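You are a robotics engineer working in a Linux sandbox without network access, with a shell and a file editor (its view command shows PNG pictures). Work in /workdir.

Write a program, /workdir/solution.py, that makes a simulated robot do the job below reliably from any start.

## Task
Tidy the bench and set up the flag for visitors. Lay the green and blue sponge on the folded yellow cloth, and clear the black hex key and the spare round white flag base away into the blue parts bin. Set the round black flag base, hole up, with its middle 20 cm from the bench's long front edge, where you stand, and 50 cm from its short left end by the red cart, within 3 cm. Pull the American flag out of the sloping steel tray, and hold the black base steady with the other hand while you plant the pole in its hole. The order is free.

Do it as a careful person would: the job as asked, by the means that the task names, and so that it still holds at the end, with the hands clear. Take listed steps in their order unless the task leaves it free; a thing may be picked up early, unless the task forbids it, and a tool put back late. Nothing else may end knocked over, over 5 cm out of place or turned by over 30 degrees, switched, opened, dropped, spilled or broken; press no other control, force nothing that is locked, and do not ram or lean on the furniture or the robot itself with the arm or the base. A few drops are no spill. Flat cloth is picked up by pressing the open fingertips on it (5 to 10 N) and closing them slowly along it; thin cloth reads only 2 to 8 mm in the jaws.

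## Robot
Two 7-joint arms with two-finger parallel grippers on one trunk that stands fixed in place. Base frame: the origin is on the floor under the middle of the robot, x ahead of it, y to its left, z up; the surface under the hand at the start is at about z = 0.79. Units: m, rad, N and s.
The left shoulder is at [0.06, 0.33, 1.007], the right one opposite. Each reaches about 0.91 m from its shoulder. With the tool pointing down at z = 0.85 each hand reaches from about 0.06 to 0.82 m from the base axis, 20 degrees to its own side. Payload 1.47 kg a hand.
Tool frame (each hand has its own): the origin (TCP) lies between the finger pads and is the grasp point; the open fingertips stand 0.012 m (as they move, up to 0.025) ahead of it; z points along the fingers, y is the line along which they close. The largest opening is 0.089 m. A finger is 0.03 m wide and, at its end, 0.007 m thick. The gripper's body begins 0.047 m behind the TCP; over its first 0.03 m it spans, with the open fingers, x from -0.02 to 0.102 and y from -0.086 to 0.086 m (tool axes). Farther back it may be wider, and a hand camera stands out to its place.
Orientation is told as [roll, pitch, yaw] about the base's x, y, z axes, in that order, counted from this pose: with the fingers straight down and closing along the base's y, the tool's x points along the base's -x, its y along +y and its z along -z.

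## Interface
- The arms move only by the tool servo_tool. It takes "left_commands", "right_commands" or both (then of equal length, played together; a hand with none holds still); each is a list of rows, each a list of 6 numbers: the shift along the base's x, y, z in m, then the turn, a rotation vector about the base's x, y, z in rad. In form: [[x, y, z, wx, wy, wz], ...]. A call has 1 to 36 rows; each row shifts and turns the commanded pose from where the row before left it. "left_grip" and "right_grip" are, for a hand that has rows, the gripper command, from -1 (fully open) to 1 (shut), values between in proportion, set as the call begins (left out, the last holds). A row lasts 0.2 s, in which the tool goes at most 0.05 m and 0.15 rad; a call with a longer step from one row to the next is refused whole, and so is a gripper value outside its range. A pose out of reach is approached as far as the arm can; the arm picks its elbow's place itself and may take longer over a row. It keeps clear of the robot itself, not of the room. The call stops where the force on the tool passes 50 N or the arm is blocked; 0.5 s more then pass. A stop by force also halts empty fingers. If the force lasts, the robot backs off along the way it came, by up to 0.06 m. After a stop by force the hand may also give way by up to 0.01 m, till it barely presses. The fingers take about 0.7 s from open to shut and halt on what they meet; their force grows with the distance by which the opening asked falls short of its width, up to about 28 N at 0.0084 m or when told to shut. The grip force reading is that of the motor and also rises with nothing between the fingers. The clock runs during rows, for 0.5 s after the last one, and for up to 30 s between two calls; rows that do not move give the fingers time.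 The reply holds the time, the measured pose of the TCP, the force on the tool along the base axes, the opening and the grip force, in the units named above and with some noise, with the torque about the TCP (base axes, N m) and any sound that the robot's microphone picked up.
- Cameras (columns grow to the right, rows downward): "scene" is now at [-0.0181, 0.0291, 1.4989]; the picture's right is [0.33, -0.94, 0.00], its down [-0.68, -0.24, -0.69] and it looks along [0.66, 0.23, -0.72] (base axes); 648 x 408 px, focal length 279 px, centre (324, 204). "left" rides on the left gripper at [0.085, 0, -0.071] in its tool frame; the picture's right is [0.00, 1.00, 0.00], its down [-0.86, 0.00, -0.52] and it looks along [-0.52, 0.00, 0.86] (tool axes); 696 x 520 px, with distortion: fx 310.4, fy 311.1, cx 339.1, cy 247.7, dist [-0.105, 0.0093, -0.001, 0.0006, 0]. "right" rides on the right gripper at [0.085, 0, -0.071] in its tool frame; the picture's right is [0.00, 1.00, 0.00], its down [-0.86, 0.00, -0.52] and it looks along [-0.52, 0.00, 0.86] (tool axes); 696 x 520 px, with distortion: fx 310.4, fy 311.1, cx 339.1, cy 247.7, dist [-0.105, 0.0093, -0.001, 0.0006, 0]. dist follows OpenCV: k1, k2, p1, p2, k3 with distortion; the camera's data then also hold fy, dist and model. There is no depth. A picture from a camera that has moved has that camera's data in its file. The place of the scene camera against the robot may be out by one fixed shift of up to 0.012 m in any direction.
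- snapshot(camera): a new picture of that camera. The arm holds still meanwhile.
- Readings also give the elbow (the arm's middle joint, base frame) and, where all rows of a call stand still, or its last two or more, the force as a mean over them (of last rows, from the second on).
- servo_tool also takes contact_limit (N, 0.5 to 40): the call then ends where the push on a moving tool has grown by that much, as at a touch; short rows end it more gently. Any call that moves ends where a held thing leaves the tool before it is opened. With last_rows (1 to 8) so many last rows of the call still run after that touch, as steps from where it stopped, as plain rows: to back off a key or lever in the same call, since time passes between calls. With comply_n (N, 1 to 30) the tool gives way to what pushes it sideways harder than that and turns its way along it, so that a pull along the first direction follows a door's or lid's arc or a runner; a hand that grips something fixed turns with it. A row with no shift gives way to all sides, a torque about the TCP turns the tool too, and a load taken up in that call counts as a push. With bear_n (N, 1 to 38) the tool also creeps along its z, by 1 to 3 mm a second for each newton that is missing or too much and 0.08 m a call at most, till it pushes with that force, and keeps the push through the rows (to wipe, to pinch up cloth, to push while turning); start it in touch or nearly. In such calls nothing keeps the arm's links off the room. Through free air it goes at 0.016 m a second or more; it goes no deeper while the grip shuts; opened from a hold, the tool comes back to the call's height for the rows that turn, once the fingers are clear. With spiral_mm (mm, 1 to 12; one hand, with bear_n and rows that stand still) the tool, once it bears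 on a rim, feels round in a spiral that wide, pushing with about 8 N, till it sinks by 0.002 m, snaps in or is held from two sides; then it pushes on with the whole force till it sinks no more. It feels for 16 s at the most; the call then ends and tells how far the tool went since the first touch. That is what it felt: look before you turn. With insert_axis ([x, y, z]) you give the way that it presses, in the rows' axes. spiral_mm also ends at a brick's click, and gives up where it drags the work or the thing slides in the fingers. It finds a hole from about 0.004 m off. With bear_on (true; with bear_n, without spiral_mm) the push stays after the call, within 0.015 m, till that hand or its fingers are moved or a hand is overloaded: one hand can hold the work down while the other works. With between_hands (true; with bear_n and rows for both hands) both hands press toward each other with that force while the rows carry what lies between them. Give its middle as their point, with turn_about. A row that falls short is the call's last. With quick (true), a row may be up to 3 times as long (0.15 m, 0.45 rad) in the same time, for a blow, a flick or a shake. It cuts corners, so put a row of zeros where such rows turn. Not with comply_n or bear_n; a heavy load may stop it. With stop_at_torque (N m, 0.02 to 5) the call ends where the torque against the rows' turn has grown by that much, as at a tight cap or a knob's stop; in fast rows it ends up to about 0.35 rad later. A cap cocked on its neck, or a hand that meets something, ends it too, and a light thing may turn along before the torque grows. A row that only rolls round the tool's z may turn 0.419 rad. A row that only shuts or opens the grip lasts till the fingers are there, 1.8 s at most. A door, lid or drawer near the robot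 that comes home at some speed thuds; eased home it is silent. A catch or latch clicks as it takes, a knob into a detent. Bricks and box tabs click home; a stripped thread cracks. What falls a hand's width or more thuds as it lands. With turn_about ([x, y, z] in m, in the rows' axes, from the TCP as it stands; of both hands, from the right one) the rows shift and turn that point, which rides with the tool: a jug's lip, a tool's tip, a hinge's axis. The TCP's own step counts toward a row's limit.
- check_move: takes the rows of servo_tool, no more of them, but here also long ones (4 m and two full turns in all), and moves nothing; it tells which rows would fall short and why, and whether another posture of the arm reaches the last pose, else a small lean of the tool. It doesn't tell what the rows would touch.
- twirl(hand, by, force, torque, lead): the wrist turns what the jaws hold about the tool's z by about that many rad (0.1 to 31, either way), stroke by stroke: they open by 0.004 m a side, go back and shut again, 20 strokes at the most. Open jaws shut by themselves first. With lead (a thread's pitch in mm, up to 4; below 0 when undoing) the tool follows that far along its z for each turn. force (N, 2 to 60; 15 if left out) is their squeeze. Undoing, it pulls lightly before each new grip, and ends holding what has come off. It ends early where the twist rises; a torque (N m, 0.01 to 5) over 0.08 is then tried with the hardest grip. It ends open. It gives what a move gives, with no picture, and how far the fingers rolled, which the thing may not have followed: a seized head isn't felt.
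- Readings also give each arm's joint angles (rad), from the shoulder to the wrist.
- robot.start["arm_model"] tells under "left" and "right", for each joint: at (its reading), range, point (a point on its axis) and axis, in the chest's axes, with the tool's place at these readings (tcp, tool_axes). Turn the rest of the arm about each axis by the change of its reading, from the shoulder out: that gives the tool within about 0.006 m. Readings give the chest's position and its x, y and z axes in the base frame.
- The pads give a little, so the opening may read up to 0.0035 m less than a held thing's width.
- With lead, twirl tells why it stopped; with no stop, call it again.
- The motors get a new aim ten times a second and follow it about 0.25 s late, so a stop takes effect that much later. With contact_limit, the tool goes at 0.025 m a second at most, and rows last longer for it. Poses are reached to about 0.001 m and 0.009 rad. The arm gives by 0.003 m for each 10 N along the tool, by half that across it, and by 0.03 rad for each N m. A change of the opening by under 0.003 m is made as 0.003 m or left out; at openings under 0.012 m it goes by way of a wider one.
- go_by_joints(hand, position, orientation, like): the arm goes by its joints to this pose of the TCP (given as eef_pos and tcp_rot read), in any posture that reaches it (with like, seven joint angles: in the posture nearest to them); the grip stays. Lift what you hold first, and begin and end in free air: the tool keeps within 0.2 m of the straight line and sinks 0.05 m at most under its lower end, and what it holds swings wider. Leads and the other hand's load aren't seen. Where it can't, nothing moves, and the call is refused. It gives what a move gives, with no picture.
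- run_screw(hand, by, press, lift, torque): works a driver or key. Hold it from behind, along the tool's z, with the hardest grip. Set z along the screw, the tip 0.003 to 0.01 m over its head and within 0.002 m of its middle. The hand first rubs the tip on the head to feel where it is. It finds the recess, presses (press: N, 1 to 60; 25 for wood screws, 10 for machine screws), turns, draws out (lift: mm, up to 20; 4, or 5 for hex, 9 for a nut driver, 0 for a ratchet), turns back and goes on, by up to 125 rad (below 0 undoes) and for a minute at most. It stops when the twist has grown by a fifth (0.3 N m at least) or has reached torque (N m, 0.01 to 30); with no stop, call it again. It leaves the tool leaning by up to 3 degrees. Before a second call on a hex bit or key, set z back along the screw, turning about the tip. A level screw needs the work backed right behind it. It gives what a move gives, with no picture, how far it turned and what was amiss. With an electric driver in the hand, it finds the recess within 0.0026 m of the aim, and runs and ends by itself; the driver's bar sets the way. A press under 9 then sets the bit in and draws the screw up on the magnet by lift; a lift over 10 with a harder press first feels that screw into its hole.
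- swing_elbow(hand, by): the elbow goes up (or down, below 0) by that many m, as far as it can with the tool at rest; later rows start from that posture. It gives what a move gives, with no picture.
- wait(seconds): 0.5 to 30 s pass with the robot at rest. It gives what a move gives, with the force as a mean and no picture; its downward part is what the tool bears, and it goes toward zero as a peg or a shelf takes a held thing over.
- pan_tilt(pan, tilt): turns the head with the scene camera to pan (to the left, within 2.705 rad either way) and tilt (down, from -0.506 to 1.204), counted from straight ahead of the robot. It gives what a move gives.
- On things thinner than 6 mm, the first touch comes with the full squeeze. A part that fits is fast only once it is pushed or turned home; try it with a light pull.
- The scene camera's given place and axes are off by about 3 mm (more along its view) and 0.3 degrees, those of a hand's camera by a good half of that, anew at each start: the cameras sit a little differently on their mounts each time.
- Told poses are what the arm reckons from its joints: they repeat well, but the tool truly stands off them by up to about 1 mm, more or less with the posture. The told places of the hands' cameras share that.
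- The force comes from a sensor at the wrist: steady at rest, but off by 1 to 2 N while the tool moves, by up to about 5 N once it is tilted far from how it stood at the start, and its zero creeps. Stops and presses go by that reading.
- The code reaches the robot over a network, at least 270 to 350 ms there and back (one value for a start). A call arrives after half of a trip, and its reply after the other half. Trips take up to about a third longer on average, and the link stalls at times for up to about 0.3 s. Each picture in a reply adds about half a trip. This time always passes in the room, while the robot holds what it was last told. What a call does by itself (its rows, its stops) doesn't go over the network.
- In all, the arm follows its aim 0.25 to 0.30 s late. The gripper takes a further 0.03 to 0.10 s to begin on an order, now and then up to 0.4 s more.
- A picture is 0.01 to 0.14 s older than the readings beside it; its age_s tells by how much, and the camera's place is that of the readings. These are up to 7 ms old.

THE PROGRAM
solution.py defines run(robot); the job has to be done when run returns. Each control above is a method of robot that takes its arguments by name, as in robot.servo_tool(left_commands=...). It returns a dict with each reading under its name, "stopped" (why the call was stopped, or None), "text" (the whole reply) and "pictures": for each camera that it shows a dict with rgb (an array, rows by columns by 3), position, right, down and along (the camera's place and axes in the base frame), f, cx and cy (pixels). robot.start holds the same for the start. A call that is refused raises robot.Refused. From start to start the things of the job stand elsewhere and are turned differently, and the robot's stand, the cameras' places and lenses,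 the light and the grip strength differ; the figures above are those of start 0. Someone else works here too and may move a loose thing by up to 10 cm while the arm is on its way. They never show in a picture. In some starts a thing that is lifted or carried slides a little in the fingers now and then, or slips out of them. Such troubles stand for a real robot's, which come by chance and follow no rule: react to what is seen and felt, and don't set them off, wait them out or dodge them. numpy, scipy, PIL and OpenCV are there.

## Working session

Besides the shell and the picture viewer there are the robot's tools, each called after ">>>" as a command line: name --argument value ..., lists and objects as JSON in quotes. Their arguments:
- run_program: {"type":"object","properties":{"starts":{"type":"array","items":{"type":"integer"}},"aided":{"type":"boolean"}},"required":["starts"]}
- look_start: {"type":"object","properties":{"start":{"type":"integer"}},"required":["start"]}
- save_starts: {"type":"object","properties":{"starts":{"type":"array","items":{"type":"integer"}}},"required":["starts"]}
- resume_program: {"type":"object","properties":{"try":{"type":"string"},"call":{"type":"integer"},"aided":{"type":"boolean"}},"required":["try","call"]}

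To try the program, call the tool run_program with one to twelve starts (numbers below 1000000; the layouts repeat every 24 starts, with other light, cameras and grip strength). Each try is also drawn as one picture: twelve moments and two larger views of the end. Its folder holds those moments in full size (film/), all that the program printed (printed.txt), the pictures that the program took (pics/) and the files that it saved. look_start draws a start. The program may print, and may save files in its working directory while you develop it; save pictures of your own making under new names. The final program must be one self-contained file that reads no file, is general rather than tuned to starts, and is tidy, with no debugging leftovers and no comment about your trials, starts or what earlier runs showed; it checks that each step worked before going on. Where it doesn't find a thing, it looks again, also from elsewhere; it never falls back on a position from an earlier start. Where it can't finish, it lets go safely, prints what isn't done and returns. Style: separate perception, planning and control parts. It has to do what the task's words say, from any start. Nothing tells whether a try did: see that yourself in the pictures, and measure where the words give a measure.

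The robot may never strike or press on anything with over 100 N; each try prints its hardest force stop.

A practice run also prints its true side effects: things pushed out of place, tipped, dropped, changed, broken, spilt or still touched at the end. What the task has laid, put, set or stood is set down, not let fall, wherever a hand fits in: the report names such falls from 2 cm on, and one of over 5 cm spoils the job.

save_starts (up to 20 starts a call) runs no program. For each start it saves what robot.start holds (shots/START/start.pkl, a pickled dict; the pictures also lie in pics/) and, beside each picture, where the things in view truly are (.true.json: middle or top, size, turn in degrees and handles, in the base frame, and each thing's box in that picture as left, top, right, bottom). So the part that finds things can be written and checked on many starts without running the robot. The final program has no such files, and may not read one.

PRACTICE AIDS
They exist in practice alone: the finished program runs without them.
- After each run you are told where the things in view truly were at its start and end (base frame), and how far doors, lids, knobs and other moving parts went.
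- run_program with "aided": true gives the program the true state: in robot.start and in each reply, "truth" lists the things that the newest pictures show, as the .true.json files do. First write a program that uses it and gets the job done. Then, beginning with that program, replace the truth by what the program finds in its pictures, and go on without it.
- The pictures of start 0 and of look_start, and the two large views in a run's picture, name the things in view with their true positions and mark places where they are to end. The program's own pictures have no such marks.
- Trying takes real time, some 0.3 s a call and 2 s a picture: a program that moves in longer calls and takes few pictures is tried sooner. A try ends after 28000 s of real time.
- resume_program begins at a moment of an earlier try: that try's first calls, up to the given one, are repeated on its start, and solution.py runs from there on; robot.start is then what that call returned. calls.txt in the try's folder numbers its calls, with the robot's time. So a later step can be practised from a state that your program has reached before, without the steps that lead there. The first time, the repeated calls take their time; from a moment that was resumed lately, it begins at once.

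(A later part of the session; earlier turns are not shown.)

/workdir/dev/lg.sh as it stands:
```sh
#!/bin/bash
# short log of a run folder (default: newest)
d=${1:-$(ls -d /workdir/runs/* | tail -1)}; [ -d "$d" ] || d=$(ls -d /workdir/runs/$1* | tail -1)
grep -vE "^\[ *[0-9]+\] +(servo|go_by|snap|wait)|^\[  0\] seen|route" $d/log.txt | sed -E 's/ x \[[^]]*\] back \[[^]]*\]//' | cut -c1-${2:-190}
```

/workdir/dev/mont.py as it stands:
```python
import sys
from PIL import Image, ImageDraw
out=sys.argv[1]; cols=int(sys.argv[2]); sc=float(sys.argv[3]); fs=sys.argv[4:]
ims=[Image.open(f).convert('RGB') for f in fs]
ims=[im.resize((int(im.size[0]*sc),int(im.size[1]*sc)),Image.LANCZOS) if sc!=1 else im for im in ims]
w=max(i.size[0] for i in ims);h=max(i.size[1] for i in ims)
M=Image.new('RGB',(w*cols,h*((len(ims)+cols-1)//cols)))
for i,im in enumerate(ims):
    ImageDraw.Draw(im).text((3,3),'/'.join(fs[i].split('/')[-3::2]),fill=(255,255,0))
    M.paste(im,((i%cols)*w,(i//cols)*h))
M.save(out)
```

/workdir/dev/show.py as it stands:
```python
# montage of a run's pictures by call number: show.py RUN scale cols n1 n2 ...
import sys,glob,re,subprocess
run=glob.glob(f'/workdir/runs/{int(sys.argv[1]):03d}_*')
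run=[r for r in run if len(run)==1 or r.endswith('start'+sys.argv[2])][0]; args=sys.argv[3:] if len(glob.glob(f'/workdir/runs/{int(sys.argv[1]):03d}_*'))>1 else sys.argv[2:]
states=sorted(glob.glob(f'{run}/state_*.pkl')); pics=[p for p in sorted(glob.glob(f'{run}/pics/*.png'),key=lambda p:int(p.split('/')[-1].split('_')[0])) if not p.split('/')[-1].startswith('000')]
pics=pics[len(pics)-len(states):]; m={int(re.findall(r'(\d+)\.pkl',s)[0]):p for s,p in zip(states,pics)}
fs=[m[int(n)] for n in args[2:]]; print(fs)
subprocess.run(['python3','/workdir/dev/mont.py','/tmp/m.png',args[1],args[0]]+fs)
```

```bash
cd /workdir; sed -n '/\[  9\]/,/\[ 31\]/p' runs/027_start3/log.txt | cut -c1-230 | grep -v PLAN; sed -n '/\[ 48\]/,/\[ 66\]/p' runs/027_start3/log.txt | cut -c1-130| grep -v pole
```

```text
[  9]    servo l {'contact_limit': 3} p [0.7689 0.1739 1.0518] w 0.0343 gf 0.0 F [0.  1.2 3.1] t 317.6 cpu 7  
[ 10]    servo l {'left_grip': 1.0} p [0.7688 0.1735 1.0523] w 0.005 gf 17.5 F [-0.1 -0.7  3.6] t 319.7 cpu 7  
[ 11]    servo l {'contact_limit': 12} p [0.7694 0.1885 1.1092] w 0.005 gf 18.4 F [0.4 0.6 2.9] t 323.8 cpu 7  
[ 12]    servo l  p [0.6892 0.1896 1.1094] w 0.005 gf 17.5 F [0.4 1.  2.8] t 325.8 cpu 7  
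[ 13]    go_by l  p [0.5101 0.0025 1.0247] w 0.0 gf 14.9 F [-7.4 -1.5 -5.1] t 328.8 cpu 8 STOP stopped (left hand): the held thing left the tool; the commanded pose is now the measured one ['heard: thud, thud']
[ 13] PRINT With the flag: the left hand lost what it held.
[ 14]    servo l {'left_grip': 0.55} p [0.5158 0.0035 1.0336] w 0.0201 gf 0.1 F [0.  0.5 3.1] t 330.7 cpu 8  
[ 15]    go_by l  p [ 0.5155 -0.0049  1.0588] w 0.0201 gf 0.0 F [ 0.1 -0.4  0. ] t 333.4 cpu 9  
[ 16]    snap left
[ 16] seen flag [0.6894 0.0628 0.79  ] yaw 98 q 0.94 1 err [  3.4 -35.2] tyaw -171.0 tilt 90
[ 17]    servo l {'left_grip': 0.42} p [ 0.5156 -0.0046  1.0586] w 0.0261 gf 0.0 F [ 0.6 -0.6  0.1] t 338.6 cpu 11  
[ 18]    go_by l  p [0.6908 0.0533 0.9295] w 0.0261 gf 0.0 F [ 0.2 -1.7  1.2] t 340.7 cpu 11  
[ 19]    snap left
[ 19] seen flag [0.6894 0.0618 0.79  ] yaw 99 q 0.89 1 err [  3.4 -36.2] tyaw -171.0 tilt 90
[ 20]    servo l  p [0.6905 0.052  0.93  ] w 0.0261 gf 0.2 F [ 0.4 -1.8  1.3] t 342.6 cpu 12  
[ 21]    servo l {'contact_limit': 4} p [0.6906 0.0516 0.8251] w 0.0261 gf 0.1 F [ 0.6 -1.8  0.9] t 348.9 cpu 12  
[ 22]    snap left
[ 22] rate flag 1.0
[ 23]    servo l {'contact_limit': 3} p [0.6912 0.0518 0.8187] w 0.0261 gf 0.1 F [ 0.4 -1.7  1.8] t 352.6 cpu 12 STOP stopped in row 11 (left hand): the force on the tool changed by as much as was asked; the commanded pose now lie
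[ 24]    servo l  p [0.6912 0.0518 0.8186] w 0.0261 gf 0.6 F [ 0.3 -1.7  3.5] t 353.7 cpu 12  
[ 25]    servo l {'left_grip': 1.0} p [0.6914 0.0523 0.8184] w 0.005 gf 18.7 F [-0.3 -0.6  3.8] t 355.8 cpu 12  
[ 26]    servo l  p [0.6905 0.0515 0.8289] w 0.005 gf 18.6 F [ 0.1 -1.5  0.8] t 357.5 cpu 12  
[ 27]    servo l {'contact_limit': 6} p [0.6905 0.0516 0.9305] w 0.005 gf 17.7 F [ 0.8 -1.7  1.1] t 362.6 cpu 12  
[ 28]    go_by l  p [ 0.409  -0.0314  0.9722] w 0.005 gf 17.5 F [ 0.3 -0.2  3.6] t 367.5 cpu 13  
[ 29]    servo r {'right_grip': -0.03} p [ 0.3299 -0.5704  1.1571] w 0.0459 gf 0.2 F [-1.   0.  -0.1] t 369.1 cpu 13  
[ 30]    go_by r  p [ 0.5508 -0.1142  1.077 ] w 0.0459 gf 0.1 F [-0.9 -0.4 -0.7] t 372.5 cpu 13  
[ 31]    go_by r  p [ 0.5513 -0.1141  0.9172] w 0.0459 gf 0.2 F [-1.4 -0.2 -0.4] t 373.9 cpu 13  
[ 48]    servo l {'left_grip': 0.24} p [ 0.4919 -0.0561  0.89  ] w 0.034 gf 0.1 F [0.2 0.  3.4] t 406.9 cpu 14  
[ 49]    servo l  p [ 0.4433 -0.0382  0.9194] w 0.034 gf 0.0 F [ 0.3 -0.2  3.5] t 409.4 cpu 14  
[ 50]    servo l  p [ 0.4097 -0.0311  0.9721] w 0.034 gf 0.2 F [ 0.  -0.1  3.6] t 411.2 cpu 14  
[ 51]    servo r {'right_grip': -0.03} p [ 0.519  -0.069   0.8377] w 0.0465 gf 0.0 F [-0.9 -0.2 -0.3] t 413.3 cpu 14  
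[ 52]    servo r  p [ 0.5334 -0.0857  0.8494] w 0.0465 gf 0.2 F [-0.8 -0.3 -0.5] t 415.4 cpu 14  
[ 53]    servo r  p [ 0.5508 -0.1131  0.9175] w 0.0465 gf 0.0 F [-0.6 -0.3 -0.5] t 417.5 cpu 14  
[ 54]    go_by l  p [ 0.4105 -0.0312  1.0416] w 0.034 gf 0.1 F [0.5 0.3 3.6] t 420.2 cpu 15  
[ 55]    go_by l  p [0.5681 0.1826 1.2419] w 0.034 gf 0.0 F [0.4 2.4 2.8] t 421.9 cpu 15  
[ 56]    go_by l  p [0.3295 0.5701 1.1567] w 0.034 gf 0.0 F [0.1 0.4 0.4] t 424.3 cpu 15  
[ 57]    go_by r  p [ 0.5504 -0.1137  0.986 ] w 0.0465 gf 0.1 F [-0.8 -0.2 -0.6] t 426.7 cpu 15  
[ 58]    go_by r  p [ 0.3303 -0.5694  1.1563] w 0.0465 gf 0.1 F [-0.5  0.1  0.1] t 429.7 cpu 15  
[ 59]    go_by r  p [ 0.3954 -0.1894  1.1854] w 0.0465 gf 0.1 F [-0.6  0.5  0.5] t 432.8 cpu 16  
[ 60]    go_by r  p [0.4018 0.0409 0.986 ] w 0.0465 gf 0.1 F [-0.6  0.6  0.7] t 435.2 cpu 16  
[ 61]    snap right
[ 62]    go_by r  p [ 0.4348 -0.2365  1.0365] w 0.0465 gf 0.0 F [-0.4  0.8  0.7] t 439.3 cpu 17  
[ 63]    go_by r  p [ 0.379  -0.0504  1.0081] w 0.0465 gf 0.0 F [-0.5  0.8  0.4] t 442.0 cpu 17  
[ 64]    snap right
[ 65]    go_by r  p [ 0.4564 -0.3801  1.0788] w 0.0465 gf 0.1 F [-0.2  0.2  0.3] t 444.8 cpu 17  
[ 66]    go_by r  p [ 0.3302 -0.5705  1.1565] w 0.0465 gf 0.1 F [-0.7  0.1  0. ] t 446.9 cpu 17  
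```

View /workdir/runs/027_start3/film.png

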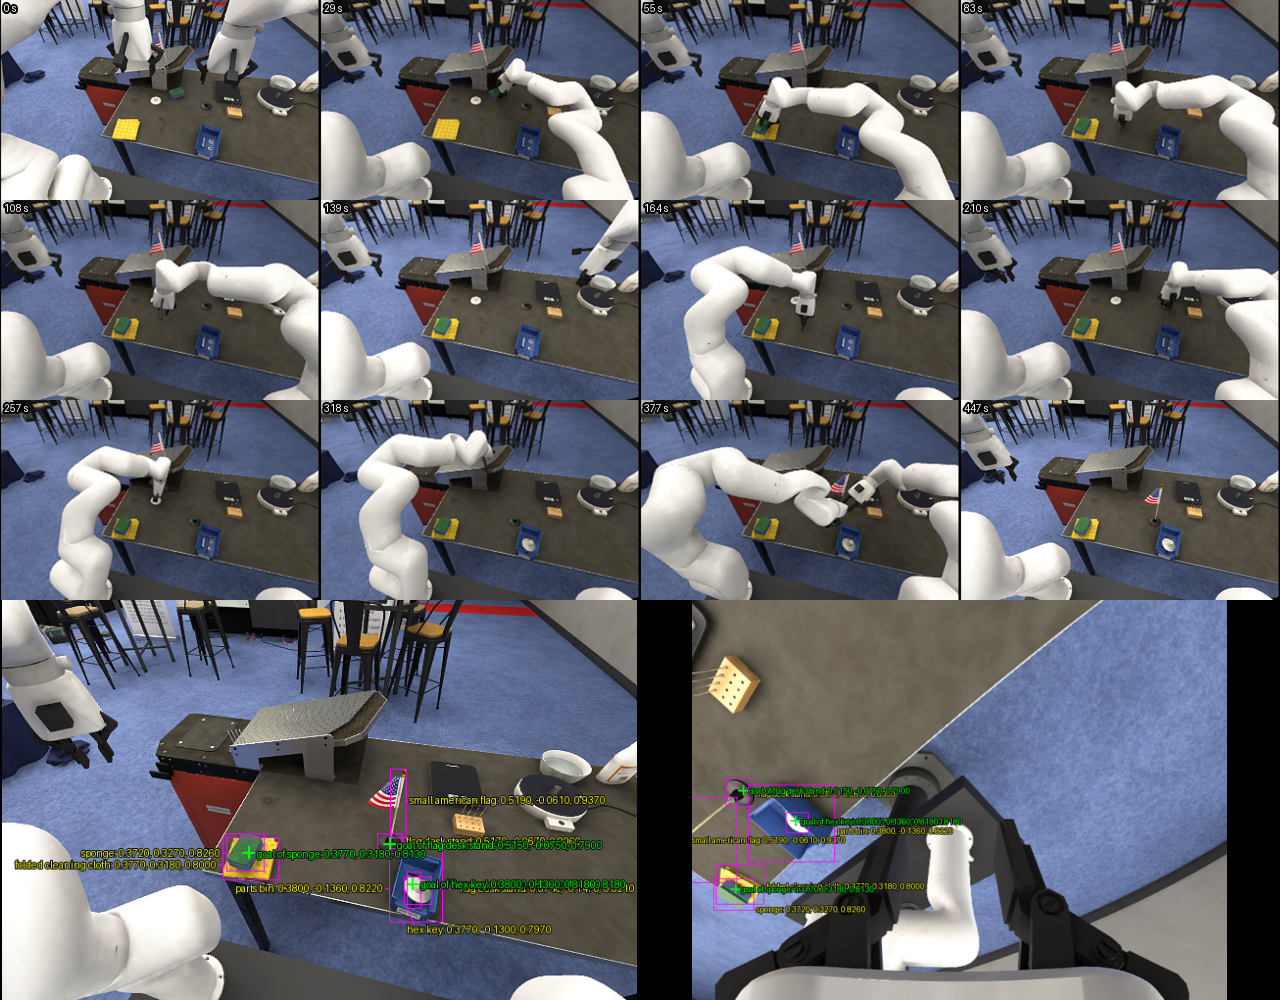

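```bash
cd /workdir; echo '{"start":8,"drop":[0.22,-0.45,0.22]}' > dev/exp_args.json
```

```text
(no output)
```

>>> resume_program --try "022_start8" --call 96 --aided true

```text
start 8: the program ran to its end; ended at 598 s after 141 calls; force stops 0; side effects: flag was dropped, not set down; picture: runs/028_start8/film.png
truly, at the start (base frame, m): sponge middle [0.772, -0.124, 0.806]; folded cleaning cloth middle [0.381, 0.254, 0.8], turned 37.0 degrees; flag desk stand middle [0.64, -0.162, 0.806], turned -66.0 degrees; demo bench top [0.69, -0.26, 0.79], turned -90.0 degrees; small american flag middle [0.778, 0.182, 1.081], turned 124.0 degrees; black stand's hole top [0.64, -0.162, 0.797], turned -66.0 degrees; flag desk stand middle [0.639, 0.269, 0.806], turned 9.0 degrees; parts bin middle [0.376, -0.089, 0.822], turned 8.0 degrees; hex key middle [0.718, 0.137, 0.792], turned 162.0 degrees; bolt middle [0.361, -0.091, 0.803], turned 98.0 degrees; nut middle [0.4, -0.106, 0.798], turned 98.0 degrees; washer middle [0.394, -0.061, 0.795], turned 98.0 degrees
truly, at the end (base frame, m): sponge middle [0.38, 0.255, 0.826]; folded cleaning cloth middle [0.381, 0.254, 0.8], turned 37.0 degrees; flag desk stand middle [0.511, -0.071, 0.806], turned -56.0 degrees; demo bench top [0.69, -0.26, 0.79], turned -90.0 degrees; small american flag middle [0.507, -0.052, 0.83], turned 128.0 degrees; black stand's hole top [0.511, -0.071, 0.797], turned -56.0 degrees; flag desk stand middle [0.379, -0.091, 0.821], turned -66.0 degrees; parts bin middle [0.374, -0.089, 0.822], turned 7.0 degrees; hex key middle [0.361, -0.095, 0.796], turned 97.0 degrees
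truly, parts that move: kitchen scale tare button slides from 0 (shut) to 2 (open) mm: -0 at the start, -0 to -0 on the way, -0 at the end; button slides from 0 (shut) to 2 (open) mm: -0 at the start, -0 to -0 on the way, -0 at the end; turntable plate turns from 0 (shut) to 360 (open) degrees: 0 at the start, 0 to 0 on the way, 0 at the end
With the flag: the left hand lost what it held.
{'flag': 'too many tries failed'}
```

```bash
cd /workdir; dev/lg.sh | grep -vE "pole line|base line"; echo '{"start":9,"skew":1}' > dev/exp_args.json
```

```text
[  5] pole in tray [0.7787 0.1496 0.9471] [-0.0089  0.2543  0.9671] centre [0.7774 0.185  1.0815] truth ([0.778, 0.182, 1.081], 15) [0.511, -0.071, 0.797]
[  5] PLAN pole left  cost 0.73 [0.7698 0.1749 1.0514] z [ 0.72  0.02 -0.69] q [ 0.13  0.16  0.13  1.85 -0.6   0.4  -2.05]
[ 14] PRINT With the flag: the left hand lost what it held.
[ 17] seen bin [ 0.3705 -0.0915  0.79  ] yaw 277 q 0.93 None err [-5.5 -2.5] tyaw 8.0 tilt 0
[ 17] seen flag None
[ 21] seen flag None
[ 24] seen bin [ 0.3719 -0.0957  0.79  ] yaw 278 q 0.92 None err [-4.1 -6.7] tyaw 8.0 tilt 0
[ 24] seen flag [ 0.5281 -0.0221  0.79  ] yaw 210 q 0.63 -1 err [40.1 18.9] tyaw 109.0 tilt 107
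[ 24] PLAN flag left  cost 5.14 [ 0.5365 -0.0171  0.82  ] z [ 0.48  0.28 -0.83] q [ 0.42  0.38  0.46  1.79 -0.88  1.07  1.84]
[ 27] seen flag None
[ 27] rate flag 1.0
[ 30] rate flag -0.16161787509918213
[ 32] seen flag None
[ 36] seen flag None
[ 38] seen flag None
[ 41] seen bin [ 0.3728 -0.0954  0.79  ] yaw 279 q 0.91 None err [-3.2 -6.4] tyaw 8.0 tilt 0
[ 41] seen flag None
[ 44] seen flag None
[ 46] seen flag None
[ 50] seen bin [ 0.3722 -0.0946  0.79  ] yaw 277 q 0.93 None err [-3.8 -5.6] tyaw 8.0 tilt 0
[ 50] seen flag None
[ 53] rate bin 0.8380146824130227
[ 53] seen flag [ 0.4671 -0.0301  0.79  ] yaw 23 q 0.75 1 err [-41.9  24.9] tyaw 130.0 tilt 105
[ 53] PLAN flag left  cost 3.1 [ 0.458  -0.0339  0.82  ] z [-0.51 -0.22 -0.83] q [ 0.07  0.61  0.63  1.47  0.17  1.46 -2.12]
[ 58] seen flag None
[ 58] rate flag -0.03940894082188606
[ 58] seen flag None
[ 60] rate bin 0.9226689478186484
[ 60] seen flag [ 0.4766 -0.0866  0.79  ] yaw 40 q 0.69 1 err [-32.4 -31.6] tyaw 130.0 tilt 105
[ 60] PLAN flag left  cost 3.49 [ 0.469  -0.0929  0.82  ] z [-0.43 -0.36 -0.83] q [ 0.12  0.63  0.64  1.48  0.23  1.25 -1.84]
[ 63] seen flag [ 0.4681 -0.0866  0.79  ] yaw 40 q 0.65 1 err [-40.9 -31.6] tyaw 130.0 tilt 105
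[ 66] rate flag 1.0
[ 72] seen flag [ 0.4641 -0.0901  0.79  ] yaw 40 q 0.66 1 err [-44.9 -36.1] tyaw 129.0 tilt 105
[ 72] PLAN flag left  cost 5.23 [ 0.4681 -0.0868  0.82  ] z [-0.43 -0.36 -0.83] q [ 0.11  0.62  0.64  1.5   0.24  1.26 -1.86]
[ 75] seen flag [ 0.4671 -0.0881  0.79  ] yaw 39 q 0.73 1 err [-41.9 -34.1] tyaw 129.0 tilt 105
[ 78] rate flag 1.0
[ 84] seen flag [ 0.4671 -0.0876  0.79  ] yaw 39 q 0.73 1 err [-41.9 -33.6] tyaw 129.0 tilt 105
[ 84] PLAN flag left  cost 5.33 [ 0.4733 -0.0826  0.8195] z [-0.52 -0.42 -0.74] q [ 0.07  0.7   0.65  1.44  0.32  1.34 -1.93]
[ 87] seen flag None
[ 87] rate flag 1.0
[ 90] rate flag 1.0
[ 96] seen flag [ 0.4661 -0.0861  0.79  ] yaw 40 q 0.66 1 err [-42.9 -32.1] tyaw 129.0 tilt 105
[ 96] PLAN flag left  cost 5.13 [ 0.4585 -0.0924  0.82  ] z [-0.43 -0.36 -0.83] q [ 0.12  0.6   0.64  1.54  0.25  1.23 -1.85]
[ 99] seen flag [ 0.4646 -0.0896  0.79  ] yaw 39 q 0.67 1 err [-44.4 -35.6] tyaw 129.0 tilt 105
[103] seen flag [ 0.4671 -0.0861  0.79  ] yaw 40 q 0.74 1 err [-41.9 -32.1] tyaw 129.0 tilt 105
[103] PLAN flag left  cost 6.84 [ 0.4732 -0.081   0.8195] z [-0.51 -0.43 -0.74] q [ 0.06  0.68  0.65  1.46  0.33  1.31 -1.93]
[106] seen flag [ 0.4671 -0.0861  0.79  ] yaw 40 q 0.66 1 err [-41.9 -32.1] tyaw 129.0 tilt 105
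[109] rate flag 1.0
[115] seen flag [ 0.4581 -0.0906  0.79  ] yaw 38 q 0.66 1 err [-49.9 -37.6] tyaw 129.0 tilt 105
[115] PLAN flag left  cost 10.25 [ 0.4621 -0.0874  0.82  ] z [-0.44 -0.35 -0.83] q [ 0.11  0.61  0.64  1.51  0.24  1.26 -1.87]
[118] seen flag [ 0.4666 -0.0856  0.79  ] yaw 38 q 0.73 1 err [-41.4 -32.6] tyaw 129.0 tilt 105
[121] rate flag 1.0
[127] seen flag [ 0.4646 -0.0841  0.79  ] yaw 40 q 0.73 1 err [-42.4 -32.1] tyaw 128.0 tilt 105
[127] PLAN flag left  cost 6.91 [ 0.457  -0.0904  0.82  ] z [-0.43 -0.36 -0.83] q [ 0.11  0.59  0.64  1.55  0.26  1.23 -1.86]
[130] seen flag [ 0.4661 -0.0841  0.79  ] yaw 38 q 0.81 1 err [-40.9 -32.1] tyaw 128.0 tilt 105
[133] rate flag 1.0
[139] seen flag [ 0.4651 -0.0841  0.79  ] yaw 39 q 0.74 1 err [-41.9 -32.1] tyaw 128.0 tilt 105
[141] PRINT {'flag': 'too many tries failed'}
```

>>> resume_program --try "022_start9" --call 79 --aided true

```text
start 9: the program ran to its end; ended at 455 s after 89 calls; force stops 0; side effects: none; picture: runs/029_start9/film.png
truly, at the start (base frame, m): sponge middle [0.783, 0.025, 0.806]; folded cleaning cloth middle [0.533, 0.395, 0.8], turned -147.0 degrees; flag desk stand middle [0.613, -0.084, 0.806], turned -87.0 degrees; demo bench top [0.64, -0.21, 0.79], turned -90.0 degrees; small american flag middle [0.728, 0.232, 1.081], turned 124.0 degrees; black stand's hole top [0.613, -0.084, 0.797], turned -87.0 degrees; flag desk stand middle [0.58, 0.252, 0.806], turned -90.0 degrees; parts bin middle [0.354, -0.173, 0.822], turned -63.0 degrees; hex key middle [0.37, 0.24, 0.792], turned 73.0 degrees; bolt middle [0.347, -0.16, 0.803], turned 27.0 degrees; washer middle [0.386, -0.181, 0.795], turned 27.0 degrees; nut middle [0.346, -0.202, 0.798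], turned 27.0 degrees
truly, at the end (base frame, m): sponge middle [0.536, 0.392, 0.826]; folded cleaning cloth middle [0.536, 0.395, 0.8], turned -149.0 degrees; flag desk stand middle [0.463, -0.019, 0.806], turned -86.0 degrees; demo bench top [0.64, -0.21, 0.79], turned -90.0 degrees; small american flag middle [0.465, -0.015, 0.937], turned 137.0 degrees; black stand's hole top [0.463, -0.019, 0.797], turned -86.0 degrees; flag desk stand middle [0.359, -0.176, 0.821], turned 163.0 degrees; parts bin middle [0.354, -0.173, 0.822], turned -63.0 degrees; hex key middle [0.345, -0.16, 0.796], turned 26.0 degrees; small checkered flag middle [0.584, -0.827, 0.937], turned 90.0 degrees; flag cloth middle [0.626, -0.808, 0.968], its own corners [[0.585, -0.823, 0.949], [0.659, -0.785, 0.889], [0.666, -0.873, 0.94], [0.588, -0.82, 1.05]], 37% lying open
truly, parts that move: kitchen scale tare button slides from 0 (shut) to 2 (open) mm: -0 at the start, -0 to -0 on the way, -0 at the end
With the flag: pretended.
With the flag: pretended.
{}
```

```bash
cd /workdir; dev/lg.sh | grep -vE "pole line|base line"
```

```text
[  7] pole in tray [0.7277 0.1986 0.9478] [-0.0045  0.2511  0.9679] centre [0.7271 0.2335 1.0823] truth ([0.728, 0.232, 1.081], 15) [0.463, -0.019, 0.797]
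[  7] PLAN pole left  cost 0.74 [0.7193 0.2235 1.0522] z [ 0.72  0.02 -0.69] q [ 0.22 -0.04 -0.04  2.1  -0.5   0.32 -2.18]
[ 15] PLAN steady right  cost 0.43 [ 0.4655 -0.0211  0.837 ] z [-0.25  0.69 -0.68] q [ 0.29  0.23 -0.08  2.05  0.91  1.2   0.94]
[ 15] PLAN plant left  cost 1.69 [ 0.4566 -0.0154  0.9061] z [ 0.7  -0.25 -0.67] q [ 0.57 -0.45  0.24  2.67 -1.04  0.28 -1.74]
[ 20] seen black [ 0.4642 -0.0166  0.79  ] yaw 0 q 0.91 None err [1.2 2.4] tyaw -86.0 tilt 0
[ 22] PRINT With the flag: pretended.
[ 22] PLAN steady right  cost 0.49 [ 0.4647 -0.0195  0.837 ] z [-0.13  0.72 -0.68] q [ 0.33  0.12 -0.09  2.2   1.01  1.05  1.  ]
[ 22] PLAN plant left  cost 1.16 [ 0.4563 -0.0136  0.9061] z [ 0.7  -0.25 -0.67] q [ 0.63 -0.45  0.17  2.67 -1.08  0.31 -1.71]
[ 28] seen black [ 0.4642 -0.0166  0.79  ] yaw 0 q 0.96 None err [1.2 2.4] tyaw -86.0 tilt 0
[ 30] PRINT With the flag: pretended.
[ 31] PLAN flag HIGH left  cost 0.66 [0.6106 0.013  0.8195] z [-0.   -0.67 -0.74] q [-0.28  0.55  0.75  1.74  0.47  0.77 -1.53]
[ 35] set down at -0.0
[ 39] seen flag [ 0.6076 -0.0009  0.79  ] yaw 92 q 0.88 -1 err [ -1.4 -39.9] tyaw -179.0 tilt 90
[ 39] PLAN flag left  cost 1.72 [0.6074 0.0042 0.82  ] z [ 0.02 -0.56 -0.83] q [-0.18  0.53  0.7   1.72  0.3   0.75 -1.33]
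[ 42] seen flag [ 0.6096 -0.0009  0.79  ] yaw 90 q 0.73 1 err [  0.6 -39.9] tyaw -179.0 tilt 90
[ 45] rate flag 0.9816848754882812
[ 50] PLAN steady right  cost 0.49 [ 0.4647 -0.0195  0.837 ] z [-0.13  0.72 -0.68] q [ 0.33  0.12 -0.09  2.2   1.01  1.05  1.  ]
[ 50] PLAN plant left  cost 2.29 [ 0.4386 -0.0062  0.9024] z [ 0.78 -0.28 -0.56] q [ 1.15 -0.52 -0.23  2.73 -1.59  0.56 -1.29]
[ 55] seen black [ 0.4647 -0.0166  0.79  ] yaw 0 q 0.92 None err [1.7 2.4] tyaw -86.0 tilt 0
[ 58] tip 0.82 0.003 00000000000000000000000000000000000000078888777777778887778888888888888888
[ 58] pole held [ 0.4657 -0.0166  0.8848] [0.0026 0.0001 1.    ] centre [ 0.4661 -0.0166  1.0238] truth ([0.464, -0.016, 1.022], 0) [0.463, -0.019, 0.797]
[ 63] seen black [ 0.4639 -0.0188  0.79  ] yaw 0 q 0.92 None err [0.9 0.2] tyaw -86.0 tilt 0
[ 63] base in sight 0.8333333333333334
[ 67] pole held [ 0.4629 -0.0178  0.8327] [-0.0024 -0.0138  0.9999] centre [ 0.4626 -0.0197  0.9717] truth ([0.461, -0.018, 0.971], 0) [0.463, -0.019, 0.797]
[ 69] tap [  0.8772  -0.1195 -11.5754]
[ 70] depth 0.02234420492960587 True
[ 86] pole standing [ 0.4639 -0.0193  0.7996] [0.0044 0.0333 0.9994] centre [ 0.4646 -0.0146  0.9386] truth ([0.465, -0.015, 0.937], 2) [0.463, -0.019, 0.797]
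[ 89] PRINT {}
```

```bash
cd /workdir; sed -n '/\[ 60\]/,/\[ 72\]/p' runs/028_start8/log.txt | cut -c1-210 | grep -v PLAN; sed -n '/\[ 75\]/,/\[ 84\]/p' runs/028_start8/log.txt | cut -c1-210 | grep -v PLAN; python3 dev/show.py 028 0.8 3 17 24 53 63 66 72
```

```text
[ 60]    snap left
[ 60] rate bin 0.9226689478186484
[ 60] seen flag [ 0.4766 -0.0866  0.79  ] yaw 40 q 0.69 1 err [-32.4 -31.6] tyaw 130.0 tilt 105
[ 61]    servo l {'left_grip': 0.42} p [ 0.4635 -0.0365  1.0584] w 0.0259 gf 0.1 F [-0.1 -0.1  0. ] t 422.4 cpu 50  
[ 62]    go_by l  p [ 0.4692 -0.0928  0.9299] w 0.0259 gf 0.0 F [0.1 0.3 0.3] t 424.2 cpu 50  
[ 63]    snap left
[ 63] seen flag [ 0.4681 -0.0866  0.79  ] yaw 40 q 0.65 1 err [-40.9 -31.6] tyaw 130.0 tilt 105
[ 64]    servo l  p [ 0.4602 -0.0922  0.9297] w 0.0259 gf 0.0 F [0.3 0.2 0.6] t 426.2 cpu 50  
[ 65]    servo l {'contact_limit': 4} p [ 0.4603 -0.0929  0.8252] w 0.0259 gf 0.1 F [-0.1  0.4  0.8] t 432.4 cpu 50  
[ 66]    snap left
[ 66] rate flag 1.0
[ 67]    servo l {'contact_limit': 3} p [ 0.4603 -0.0931  0.8191] w 0.0259 gf 0.1 F [0.1 0.1 1.2] t 435.7 cpu 50 STOP stopped in row 10 (left hand): the force on the tool changed by as much as was asked; the co
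[ 68]    servo l  p [ 0.4603 -0.0931  0.819 ] w 0.0259 gf 0.1 F [-0.2  0.4  3.1] t 436.8 cpu 50  
[ 69]    servo l {'left_grip': 1.0} p [ 0.4607 -0.0929  0.8183] w 0.0 gf 22.3 F [0.9 0.4 1.7] t 438.8 cpu 50  
[ 70]    servo l {'left_grip': 0.42} p [ 0.4612 -0.0936  0.8189] w 0.0259 gf 0.1 F [ 1.4 -0.9  3.9] t 440.8 cpu 50  
[ 71]    servo l  p [ 0.4598 -0.0922  0.9285] w 0.0259 gf 0.2 F [-0.1  0.4  0.3] t 442.4 cpu 50  
[ 72]    snap left
[ 75]    snap left
[ 75] seen flag [ 0.4671 -0.0881  0.79  ] yaw 39 q 0.73 1 err [-41.9 -34.1] tyaw 129.0 tilt 105
[ 76]    servo l  p [ 0.4712 -0.0842  0.9307] w 0.0259 gf 0.1 F [-0.1  0.1  0.3] t 453.4 cpu 56  
[ 77]    servo l {'contact_limit': 4} p [ 0.4712 -0.0848  0.8251] w 0.0259 gf 0.0 F [-0.1  0.3  1. ] t 459.6 cpu 56  
[ 78]    snap left
[ 78] rate flag 1.0
[ 79]    servo l {'contact_limit': 3} p [ 0.4714 -0.085   0.8191] w 0.0259 gf 0.1 F [-0.1  0.   0.6] t 462.8 cpu 57 STOP stopped in row 8 (left hand): the force on the tool changed by as much as was asked; the 
[ 80]    servo l  p [ 0.4714 -0.085   0.819 ] w 0.0259 gf 0.0 F [-0.6  0.4  3. ] t 463.8 cpu 57  
[ 81]    servo l {'left_grip': 1.0} p [ 0.4718 -0.0847  0.8182] w 0.0 gf 22.7 F [0.4 0.5 1.5] t 465.8 cpu 57  
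[ 82]    servo l {'left_grip': 0.42} p [ 0.472  -0.0855  0.8189] w 0.0259 gf 0.0 F [ 1.  -0.8  3.8] t 467.6 cpu 57  
[ 83]    servo l  p [ 0.4701 -0.0837  0.9284] w 0.0259 gf 0.1 F [-0.2  0.7  0.6] t 469.2 cpu 57  
[ 84]    snap left
['/workdir/runs/028_start8/pics/145_left.png', '/workdir/runs/028_start8/pics/153_left.png', '/workdir/runs/028_start8/pics/185_right.png', '/workdir/runs/028_start8/pics/197_left.png', '/workdir/runs/028_start8/pics/200_left.png', '/workdir/runs/028_start8/pics/206_left.png']
```

View /tmp/m.png

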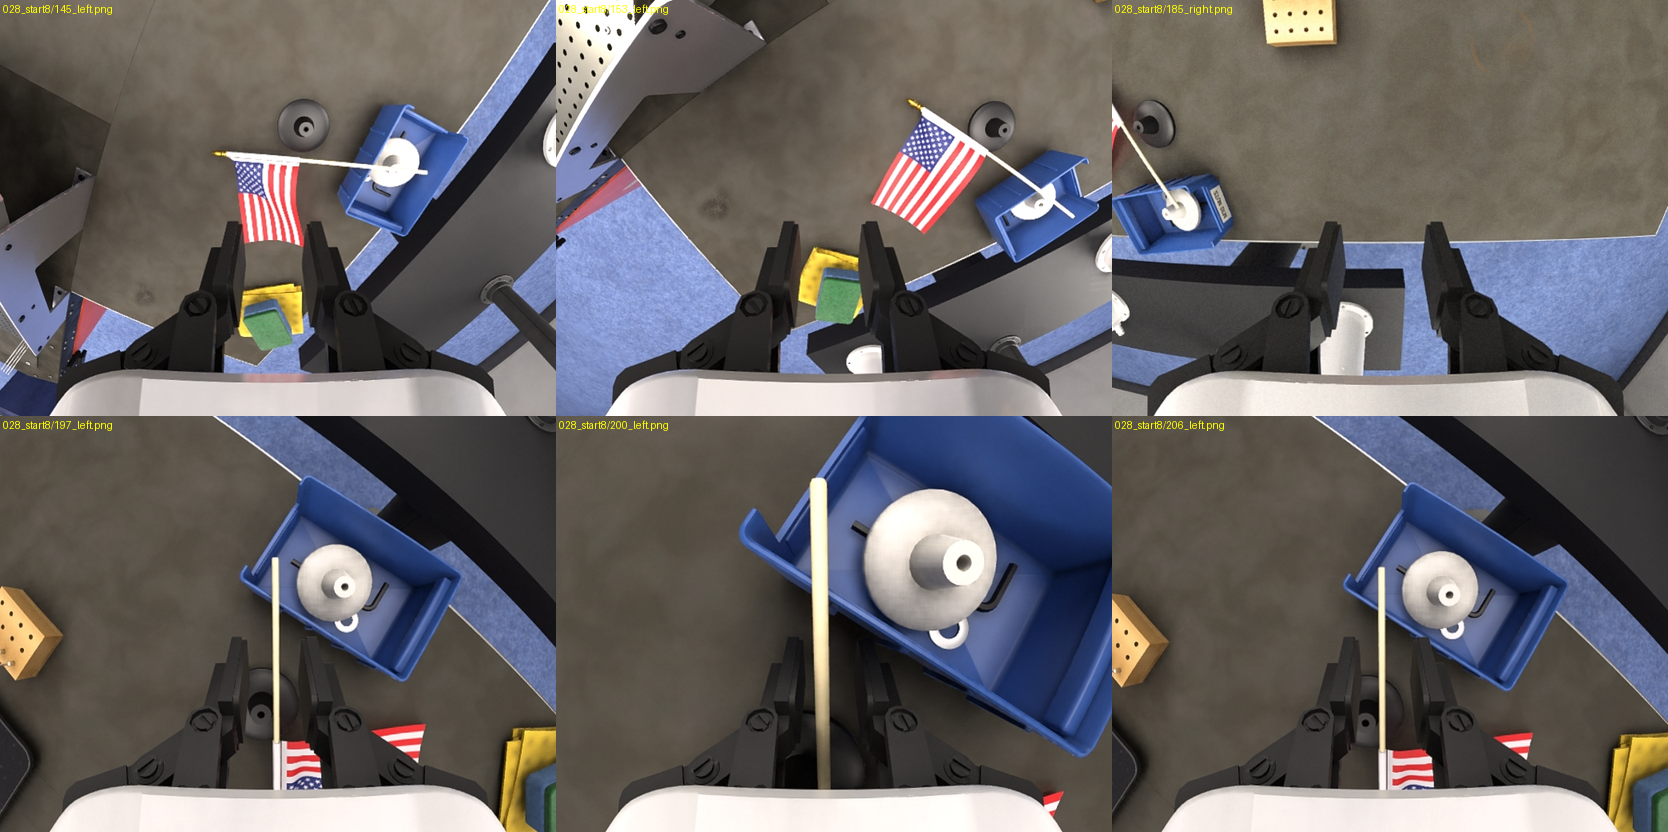

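```bash
cd /workdir; wc -l src/*; ls dev; ls runs | tail -20
```

```text
   234 src/p1_shapes.py
   658 src/p2_perception.py
   587 src/p3_planning.py
   126 src/p4_control.py
   644 src/p5_job.py
  2249 total
base.py
build.py
cam.py
devlog.py
ed.py
exp1.py
exp2.py
exp3.py
exp4.py
exp5.py
exp6.py
exp7.py
exp8.py
exp9.py
exp_args.json
fake.py
kin.py
lg.sh
mont.py
overlay.py
reg.py
reg2.py
reg2all.sh
regall.sh
replay.py
show.py
sum.py
t_gap.py
t_near.py
t_near2.py
t_pole.py
t_survey.py
test_plan.py
test_start.py
019_start10
019_start11
019_start7
019_start8
019_start9
020_start2
021_start2
022_start10
022_start11
022_start3
022_start4
022_start8
022_start9
023_start3
024_start3
025_start3
026_start3
027_start3
028_start8
029_start9
```

```bash
cd /workdir; cat src/p1_shapes.py
```

```text
"""Tidy the bench and plant the flag with a two-armed robot.

The parts, in order: shapes (sizes of the things, the furniture and the hands), perception
(pictures to places), planning (places to arm postures and paths), control (guarded moves)
and the job itself. Lengths are in m, angles in rad, forces in N, all in the base frame.
"""
import copy
import heapq
import itertools
from dataclasses import dataclass, field, replace

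import cv2
import numpy as np
from scipy.spatial import ConvexHull
from scipy.spatial.transform import Rotation

# ======================================================================================
# Shapes
# ======================================================================================

BENCH_Z = 0.79
BENCH_DEPTH, BENCH_LENGTH = 0.76, 1.38
EDGE_TRIM = 0.004
GOAL_ON_BENCH = (0.20 + EDGE_TRIM, -0.50 - EDGE_TRIM)

SPONGE = (0.089, 0.060, 0.032)
CLOTH = (0.123, 0.123, 0.018)
BIN = (0.150, 0.100, 0.065)
BLOCK = (0.055, 0.075, 0.027)
SCALE = (0.215, 0.165, 0.022)
PIN_HEIGHT = 0.105
KEY_LONG, KEY_SHORT, KEY_THICK = 0.0925, 0.0335, 0.005
DISC_RADIUS, DISC_THICK = 0.036, 0.005
BOSS_RADIUS, BOSS_HEIGHT = 0.009, 0.032
HOLE_DEPTH = 0.025
POLE_LENGTH, POLE_BARE, POLE_RADIUS = 0.278, 0.151, 0.0025
POLE_GRIP = 0.10
FULL_OPENING = 0.089

UP = np.array([0.0, 0.0, 1.0])
TOOL_DOWN = np.diag([-1.0, 1.0, -1.0])
SIDES = ("left", "right")
HOMES = {"sponge": "cloth", "key": "bin", "white": "bin", "black": None}
THIN = ("key", "flag")
SUPPORTS = {"cloth": (CLOTH[2],), "bin": (0.004, 0.014, 0.024)}


def unit(v):
    v = np.asarray(v, float)
    return v / np.linalg.norm(v, axis=-1, keepdims=True)


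def turn(vector):
    return Rotation.from_rotvec(vector).as_matrix()


def turn_between(start, end):
    """Rotation vector that takes the axes `start` to the axes `end`."""
    return Rotation.from_matrix(end @ np.swapaxes(start, -1, -2)).as_rotvec()


def align(a, b):
    """Shortest rotation that takes the direction a to the direction b."""
    axis = np.cross(a, b)
    size = np.linalg.norm(axis)
    return turn(axis / size * np.arctan2(size, a @ b)) if size > 1e-9 else np.eye(3)


def heading(angle):
    return np.array([np.cos(angle), np.sin(angle), 0.0])


def wrap(angle, period=2 * np.pi):
    return (angle + period / 2) % period - period / 2


def tool_axes(yaw, pitch=0.0, roll=0.0):
    """Fingers down, the camera behind them along the heading yaw; pitch swings them ahead."""
    return turn(UP * yaw) @ turn([0, -pitch, 0]) @ turn([roll, 0, 0]) @ TOOL_DOWN


def box(xs, ys, zs):
    return np.array(list(itertools.product(xs, ys, zs)), float)


def block(size):
    return box((-size[0] / 2, size[0] / 2), (-size[1] / 2, size[1] / 2), (0, size[2]))


def ring(radius, z, count=12):
    a = np.arange(count) * 2 * np.pi / count
    return np.c_[radius * np.cos(a), radius * np.sin(a), np.full(count, z)]


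def half_spaces(points):
    return np.unique(ConvexHull(points).equations.round(5), axis=0)


@dataclass
class Place:
    """Where a thing lies: the point under its middle, its turn, and how well it was seen."""
    point: np.ndarray
    yaw: float = 0.0
    quality: float = 1.0
    form: object = None

    def to_base(self, local):
        return np.asarray(local, float) @ turn(UP * self.yaw).T + self.point

    def to_local(self, points):
        return (np.asarray(points, float) - self.point) @ turn(UP * self.yaw)

    def distance(self, other):
        return float(np.linalg.norm((self.point - other.point)[:2]))


@dataclass
class Pole:
    """The flag's pole: its bare end, the direction from there to the flag, and the side to which that flies."""
    tip: np.ndarray
    axis: np.ndarray
    fly: np.ndarray

    def at(self, distance):
        return self.tip + np.multiply.outer(distance, self.axis)

    def out_of(self, point, axes):
        """The pole, given in a tool's frame, in the base frame."""
        return Pole(axes @ self.tip + point, axes @ self.axis, axes @ self.fly)

    def into(self, point, axes):
        return Pole((self.tip - point) @ axes, self.axis @ axes, self.fly @ axes)

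    def spheres(self):
        along = np.linspace(0.004, POLE_LENGTH, 24)
        return np.c_[self.at(along), np.where(along > POLE_BARE, 0.012, 0.004)]

    def parts(self):
        """The convex parts of the standing flag."""
        stick = (self.at(np.array([0, POLE_LENGTH]))[:, None] + ring(0.005, 0, 4)).reshape(-1, 3)
        hem = [self.at(height) + 0.12 * turn(UP * a) @ self.fly for height in (0.09, 0.2) for a in (-0.65, 0, 0.65)]
        return [stick, np.vstack([self.at(np.array([POLE_BARE, POLE_LENGTH])), hem])]


def lying_pole(place):
    """The pole of a flag that lies flat. Its place is where it is gripped; form tells the side of its cloth."""
    return Pole(place.to_base((-POLE_GRIP, 0, POLE_RADIUS)), heading(place.yaw),
                heading(place.yaw + place.form * np.pi / 2))


# Convex parts in each thing's own frame. The bin's low front wall is at its +x end.
BIN_WALLS = [box((-0.075, 0.075), (0.045, 0.050), (0, BIN[2])),
             box((-0.075, 0.075), (-0.050, -0.045), (0, BIN[2])),
             box((-0.075, -0.061), (-0.050, 0.050), (0, BIN[2])),
             box((0.069, 0.075), (-0.050, 0.050), (0, 0.035))]
BASE_PARTS = [np.vstack([ring(DISC_RADIUS, 0), ring(DISC_RADIUS, DISC_THICK + 0.002)]),
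              np.vstack([ring(0.013, DISC_THICK, 8), ring(BOSS_RADIUS, BOSS_HEIGHT, 8)])]
PARTS = {"sponge": [block(SPONGE)], "cloth": [block(CLOTH)], "bin": BIN_WALLS,
         "white": BASE_PARTS, "black": BASE_PARTS, "scale": [block(SCALE)],
         "block": [block(BLOCK), box((0.006, 0.028), (-0.036, 0.036), (0, PIN_HEIGHT))],
         "flag": [box((-POLE_GRIP, POLE_LENGTH - POLE_GRIP), (-0.003, 0.003), (0, 0.008))]}

# Fixed furniture in the bench's frame: the origin is its front left corner, x runs from
# the front edge to the back and y to the left, so the top lies at negative y.
TRAY = [np.vstack([box((0.440, 0.78), (-0.285,), (0, 0.205)),
                   box((0.440, 0.78), (0.135,), (0, 0.095))]),
        np.array([(x, y, z + dz) for dz in (0, 0.038) for x, y, z in (
            (0.441, -0.27, 0.143), (0.443, -0.317, 0.156), (0.487, -0.375, 0.171),
            (0.71, -0.44, 0.190), (0.78, -0.39, 0.176), (0.78, -0.27, 0.143))])]
SURROUNDS = [box((0.50, 0.78), (-0.2, 0.135), (0, 0.25)),
             box((0.35, 0.85), (0.0, 0.45), (0, 0.06)),
             box((0.35, 0.78), (-1.20, -0.88), (0, 0.13)),
             box((0.22, 0.78), (-1.45, -1.17), (0, 0.33))]
OVER_TRAY = box((0.43, 0.58), (-0.33, -0.08), (0.14, 0.46))
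TRAY_TOP_CORNER, TRAY_NORMAL, TRAY_FLY = (0.48, -0.275, 0.155), (0.0, 0.259, 0.966), (0.8, 0.6, 0.0)

# The robot's own stand and head, in the base frame.
TRUNK = [box((-0.15, 0.17), (-0.45, 0.45), (0.0, 0.76)), box((-0.10, 0.06), (-0.07, 0.11), (0.7, 1.58)),
         box((-0.01, 0.13), (0.26, 0.40), (0.7, 0.88)), box((-0.01, 0.13), (-0.40, -0.26), (0.7, 0.88))]


def parts_of(name, place, margin=0.0):
    """The convex parts of a thing where it lies, each widened by the margin."""
    if name == "sponge":
        parts = [block(place.form)]
    elif name == "key":
        half, thick = KEY_LONG / 2, KEY_THICK / 2
        parts = [box((-half, half), (-thick, thick), (0, KEY_THICK)),
                 box((half - thick, half + thick), (0, place.form * KEY_SHORT), (0, KEY_THICK))]
    else:
        parts = PARTS[name]
    if margin:
        parts = [(part[:, None] + ring(margin, 0, 4)).reshape(-1, 3) for part in parts]
    return [place.to_base(part) for part in parts]


def fingertip(opening):
    """How far the fingertips stand ahead of the TCP."""
    return float(np.interp(opening, (0, 0.022, 0.044, 0.067, 0.089),
                           (0.0245, 0.0252, 0.0235, 0.0194, 0.0123)))


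def finger_spheres(opening):
    tip, half = fingertip(opening), opening / 2
    spheres = []
    for s in (-1, 1):
        spheres += [(x, s * (half + 0.003), tip - 0.004, 0.004) for x in (-0.011, 0, 0.011)]
        spheres += [(x, s * (half + 0.006), tip - back, 0.007)
                    for x in (-0.008, 0.008) for back in (0.015, 0.030)]
    return np.array(spheres)


def palm_spheres(opening):
    """Links, body, camera and flange of a hand, as rows of x, y, z and radius."""
    tip = fingertip(opening)
    joint = np.array([opening / 2 + 0.009, tip - 0.044])
    knuckle = np.array([np.interp(opening, (0, 0.044, 0.089), (0.045, 0.064, 0.078)),
                        tip - np.interp(opening, (0, 0.044, 0.089), (0.064, 0.071, 0.077))])
    links = [joint + t * (knuckle - joint) for t in (0, 0.33, 0.67, 1)]
    spheres = [(0, s * y, z, 0.009) for s in (-1, 1) for y, z in links]
    spheres += [(x, y, -0.058, 0.012) for x in (-0.009, 0.019) for y in np.linspace(-0.04, 0.04, 5)]
    spheres += [(0.004, y, -0.078, 0.029) for y in (-0.026, 0, 0.026)]
    spheres += [(0.001, y, z, r) for y in (-0.014, 0.014) for z, r in ((-0.105, 0.035), (-0.135, 0.038))]
    spheres += [(0, 0, -0.175, 0.044), (0, 0.046, -0.162, 0.013), (0, -0.046, -0.162, 0.013),
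                (-0.042, 0, -0.091, 0.018), (-0.042, 0, -0.108, 0.018),
                (0.055, 0, -0.107, 0.009), (0.091, 0, -0.080, 0.019)]
    return np.array(spheres)


def carry(spheres, point, axes):
    """Spheres given in a tool's frame, in the base frame."""
    return np.c_[spheres[:, :3] @ axes.T + point, spheres[:, 3]]
```

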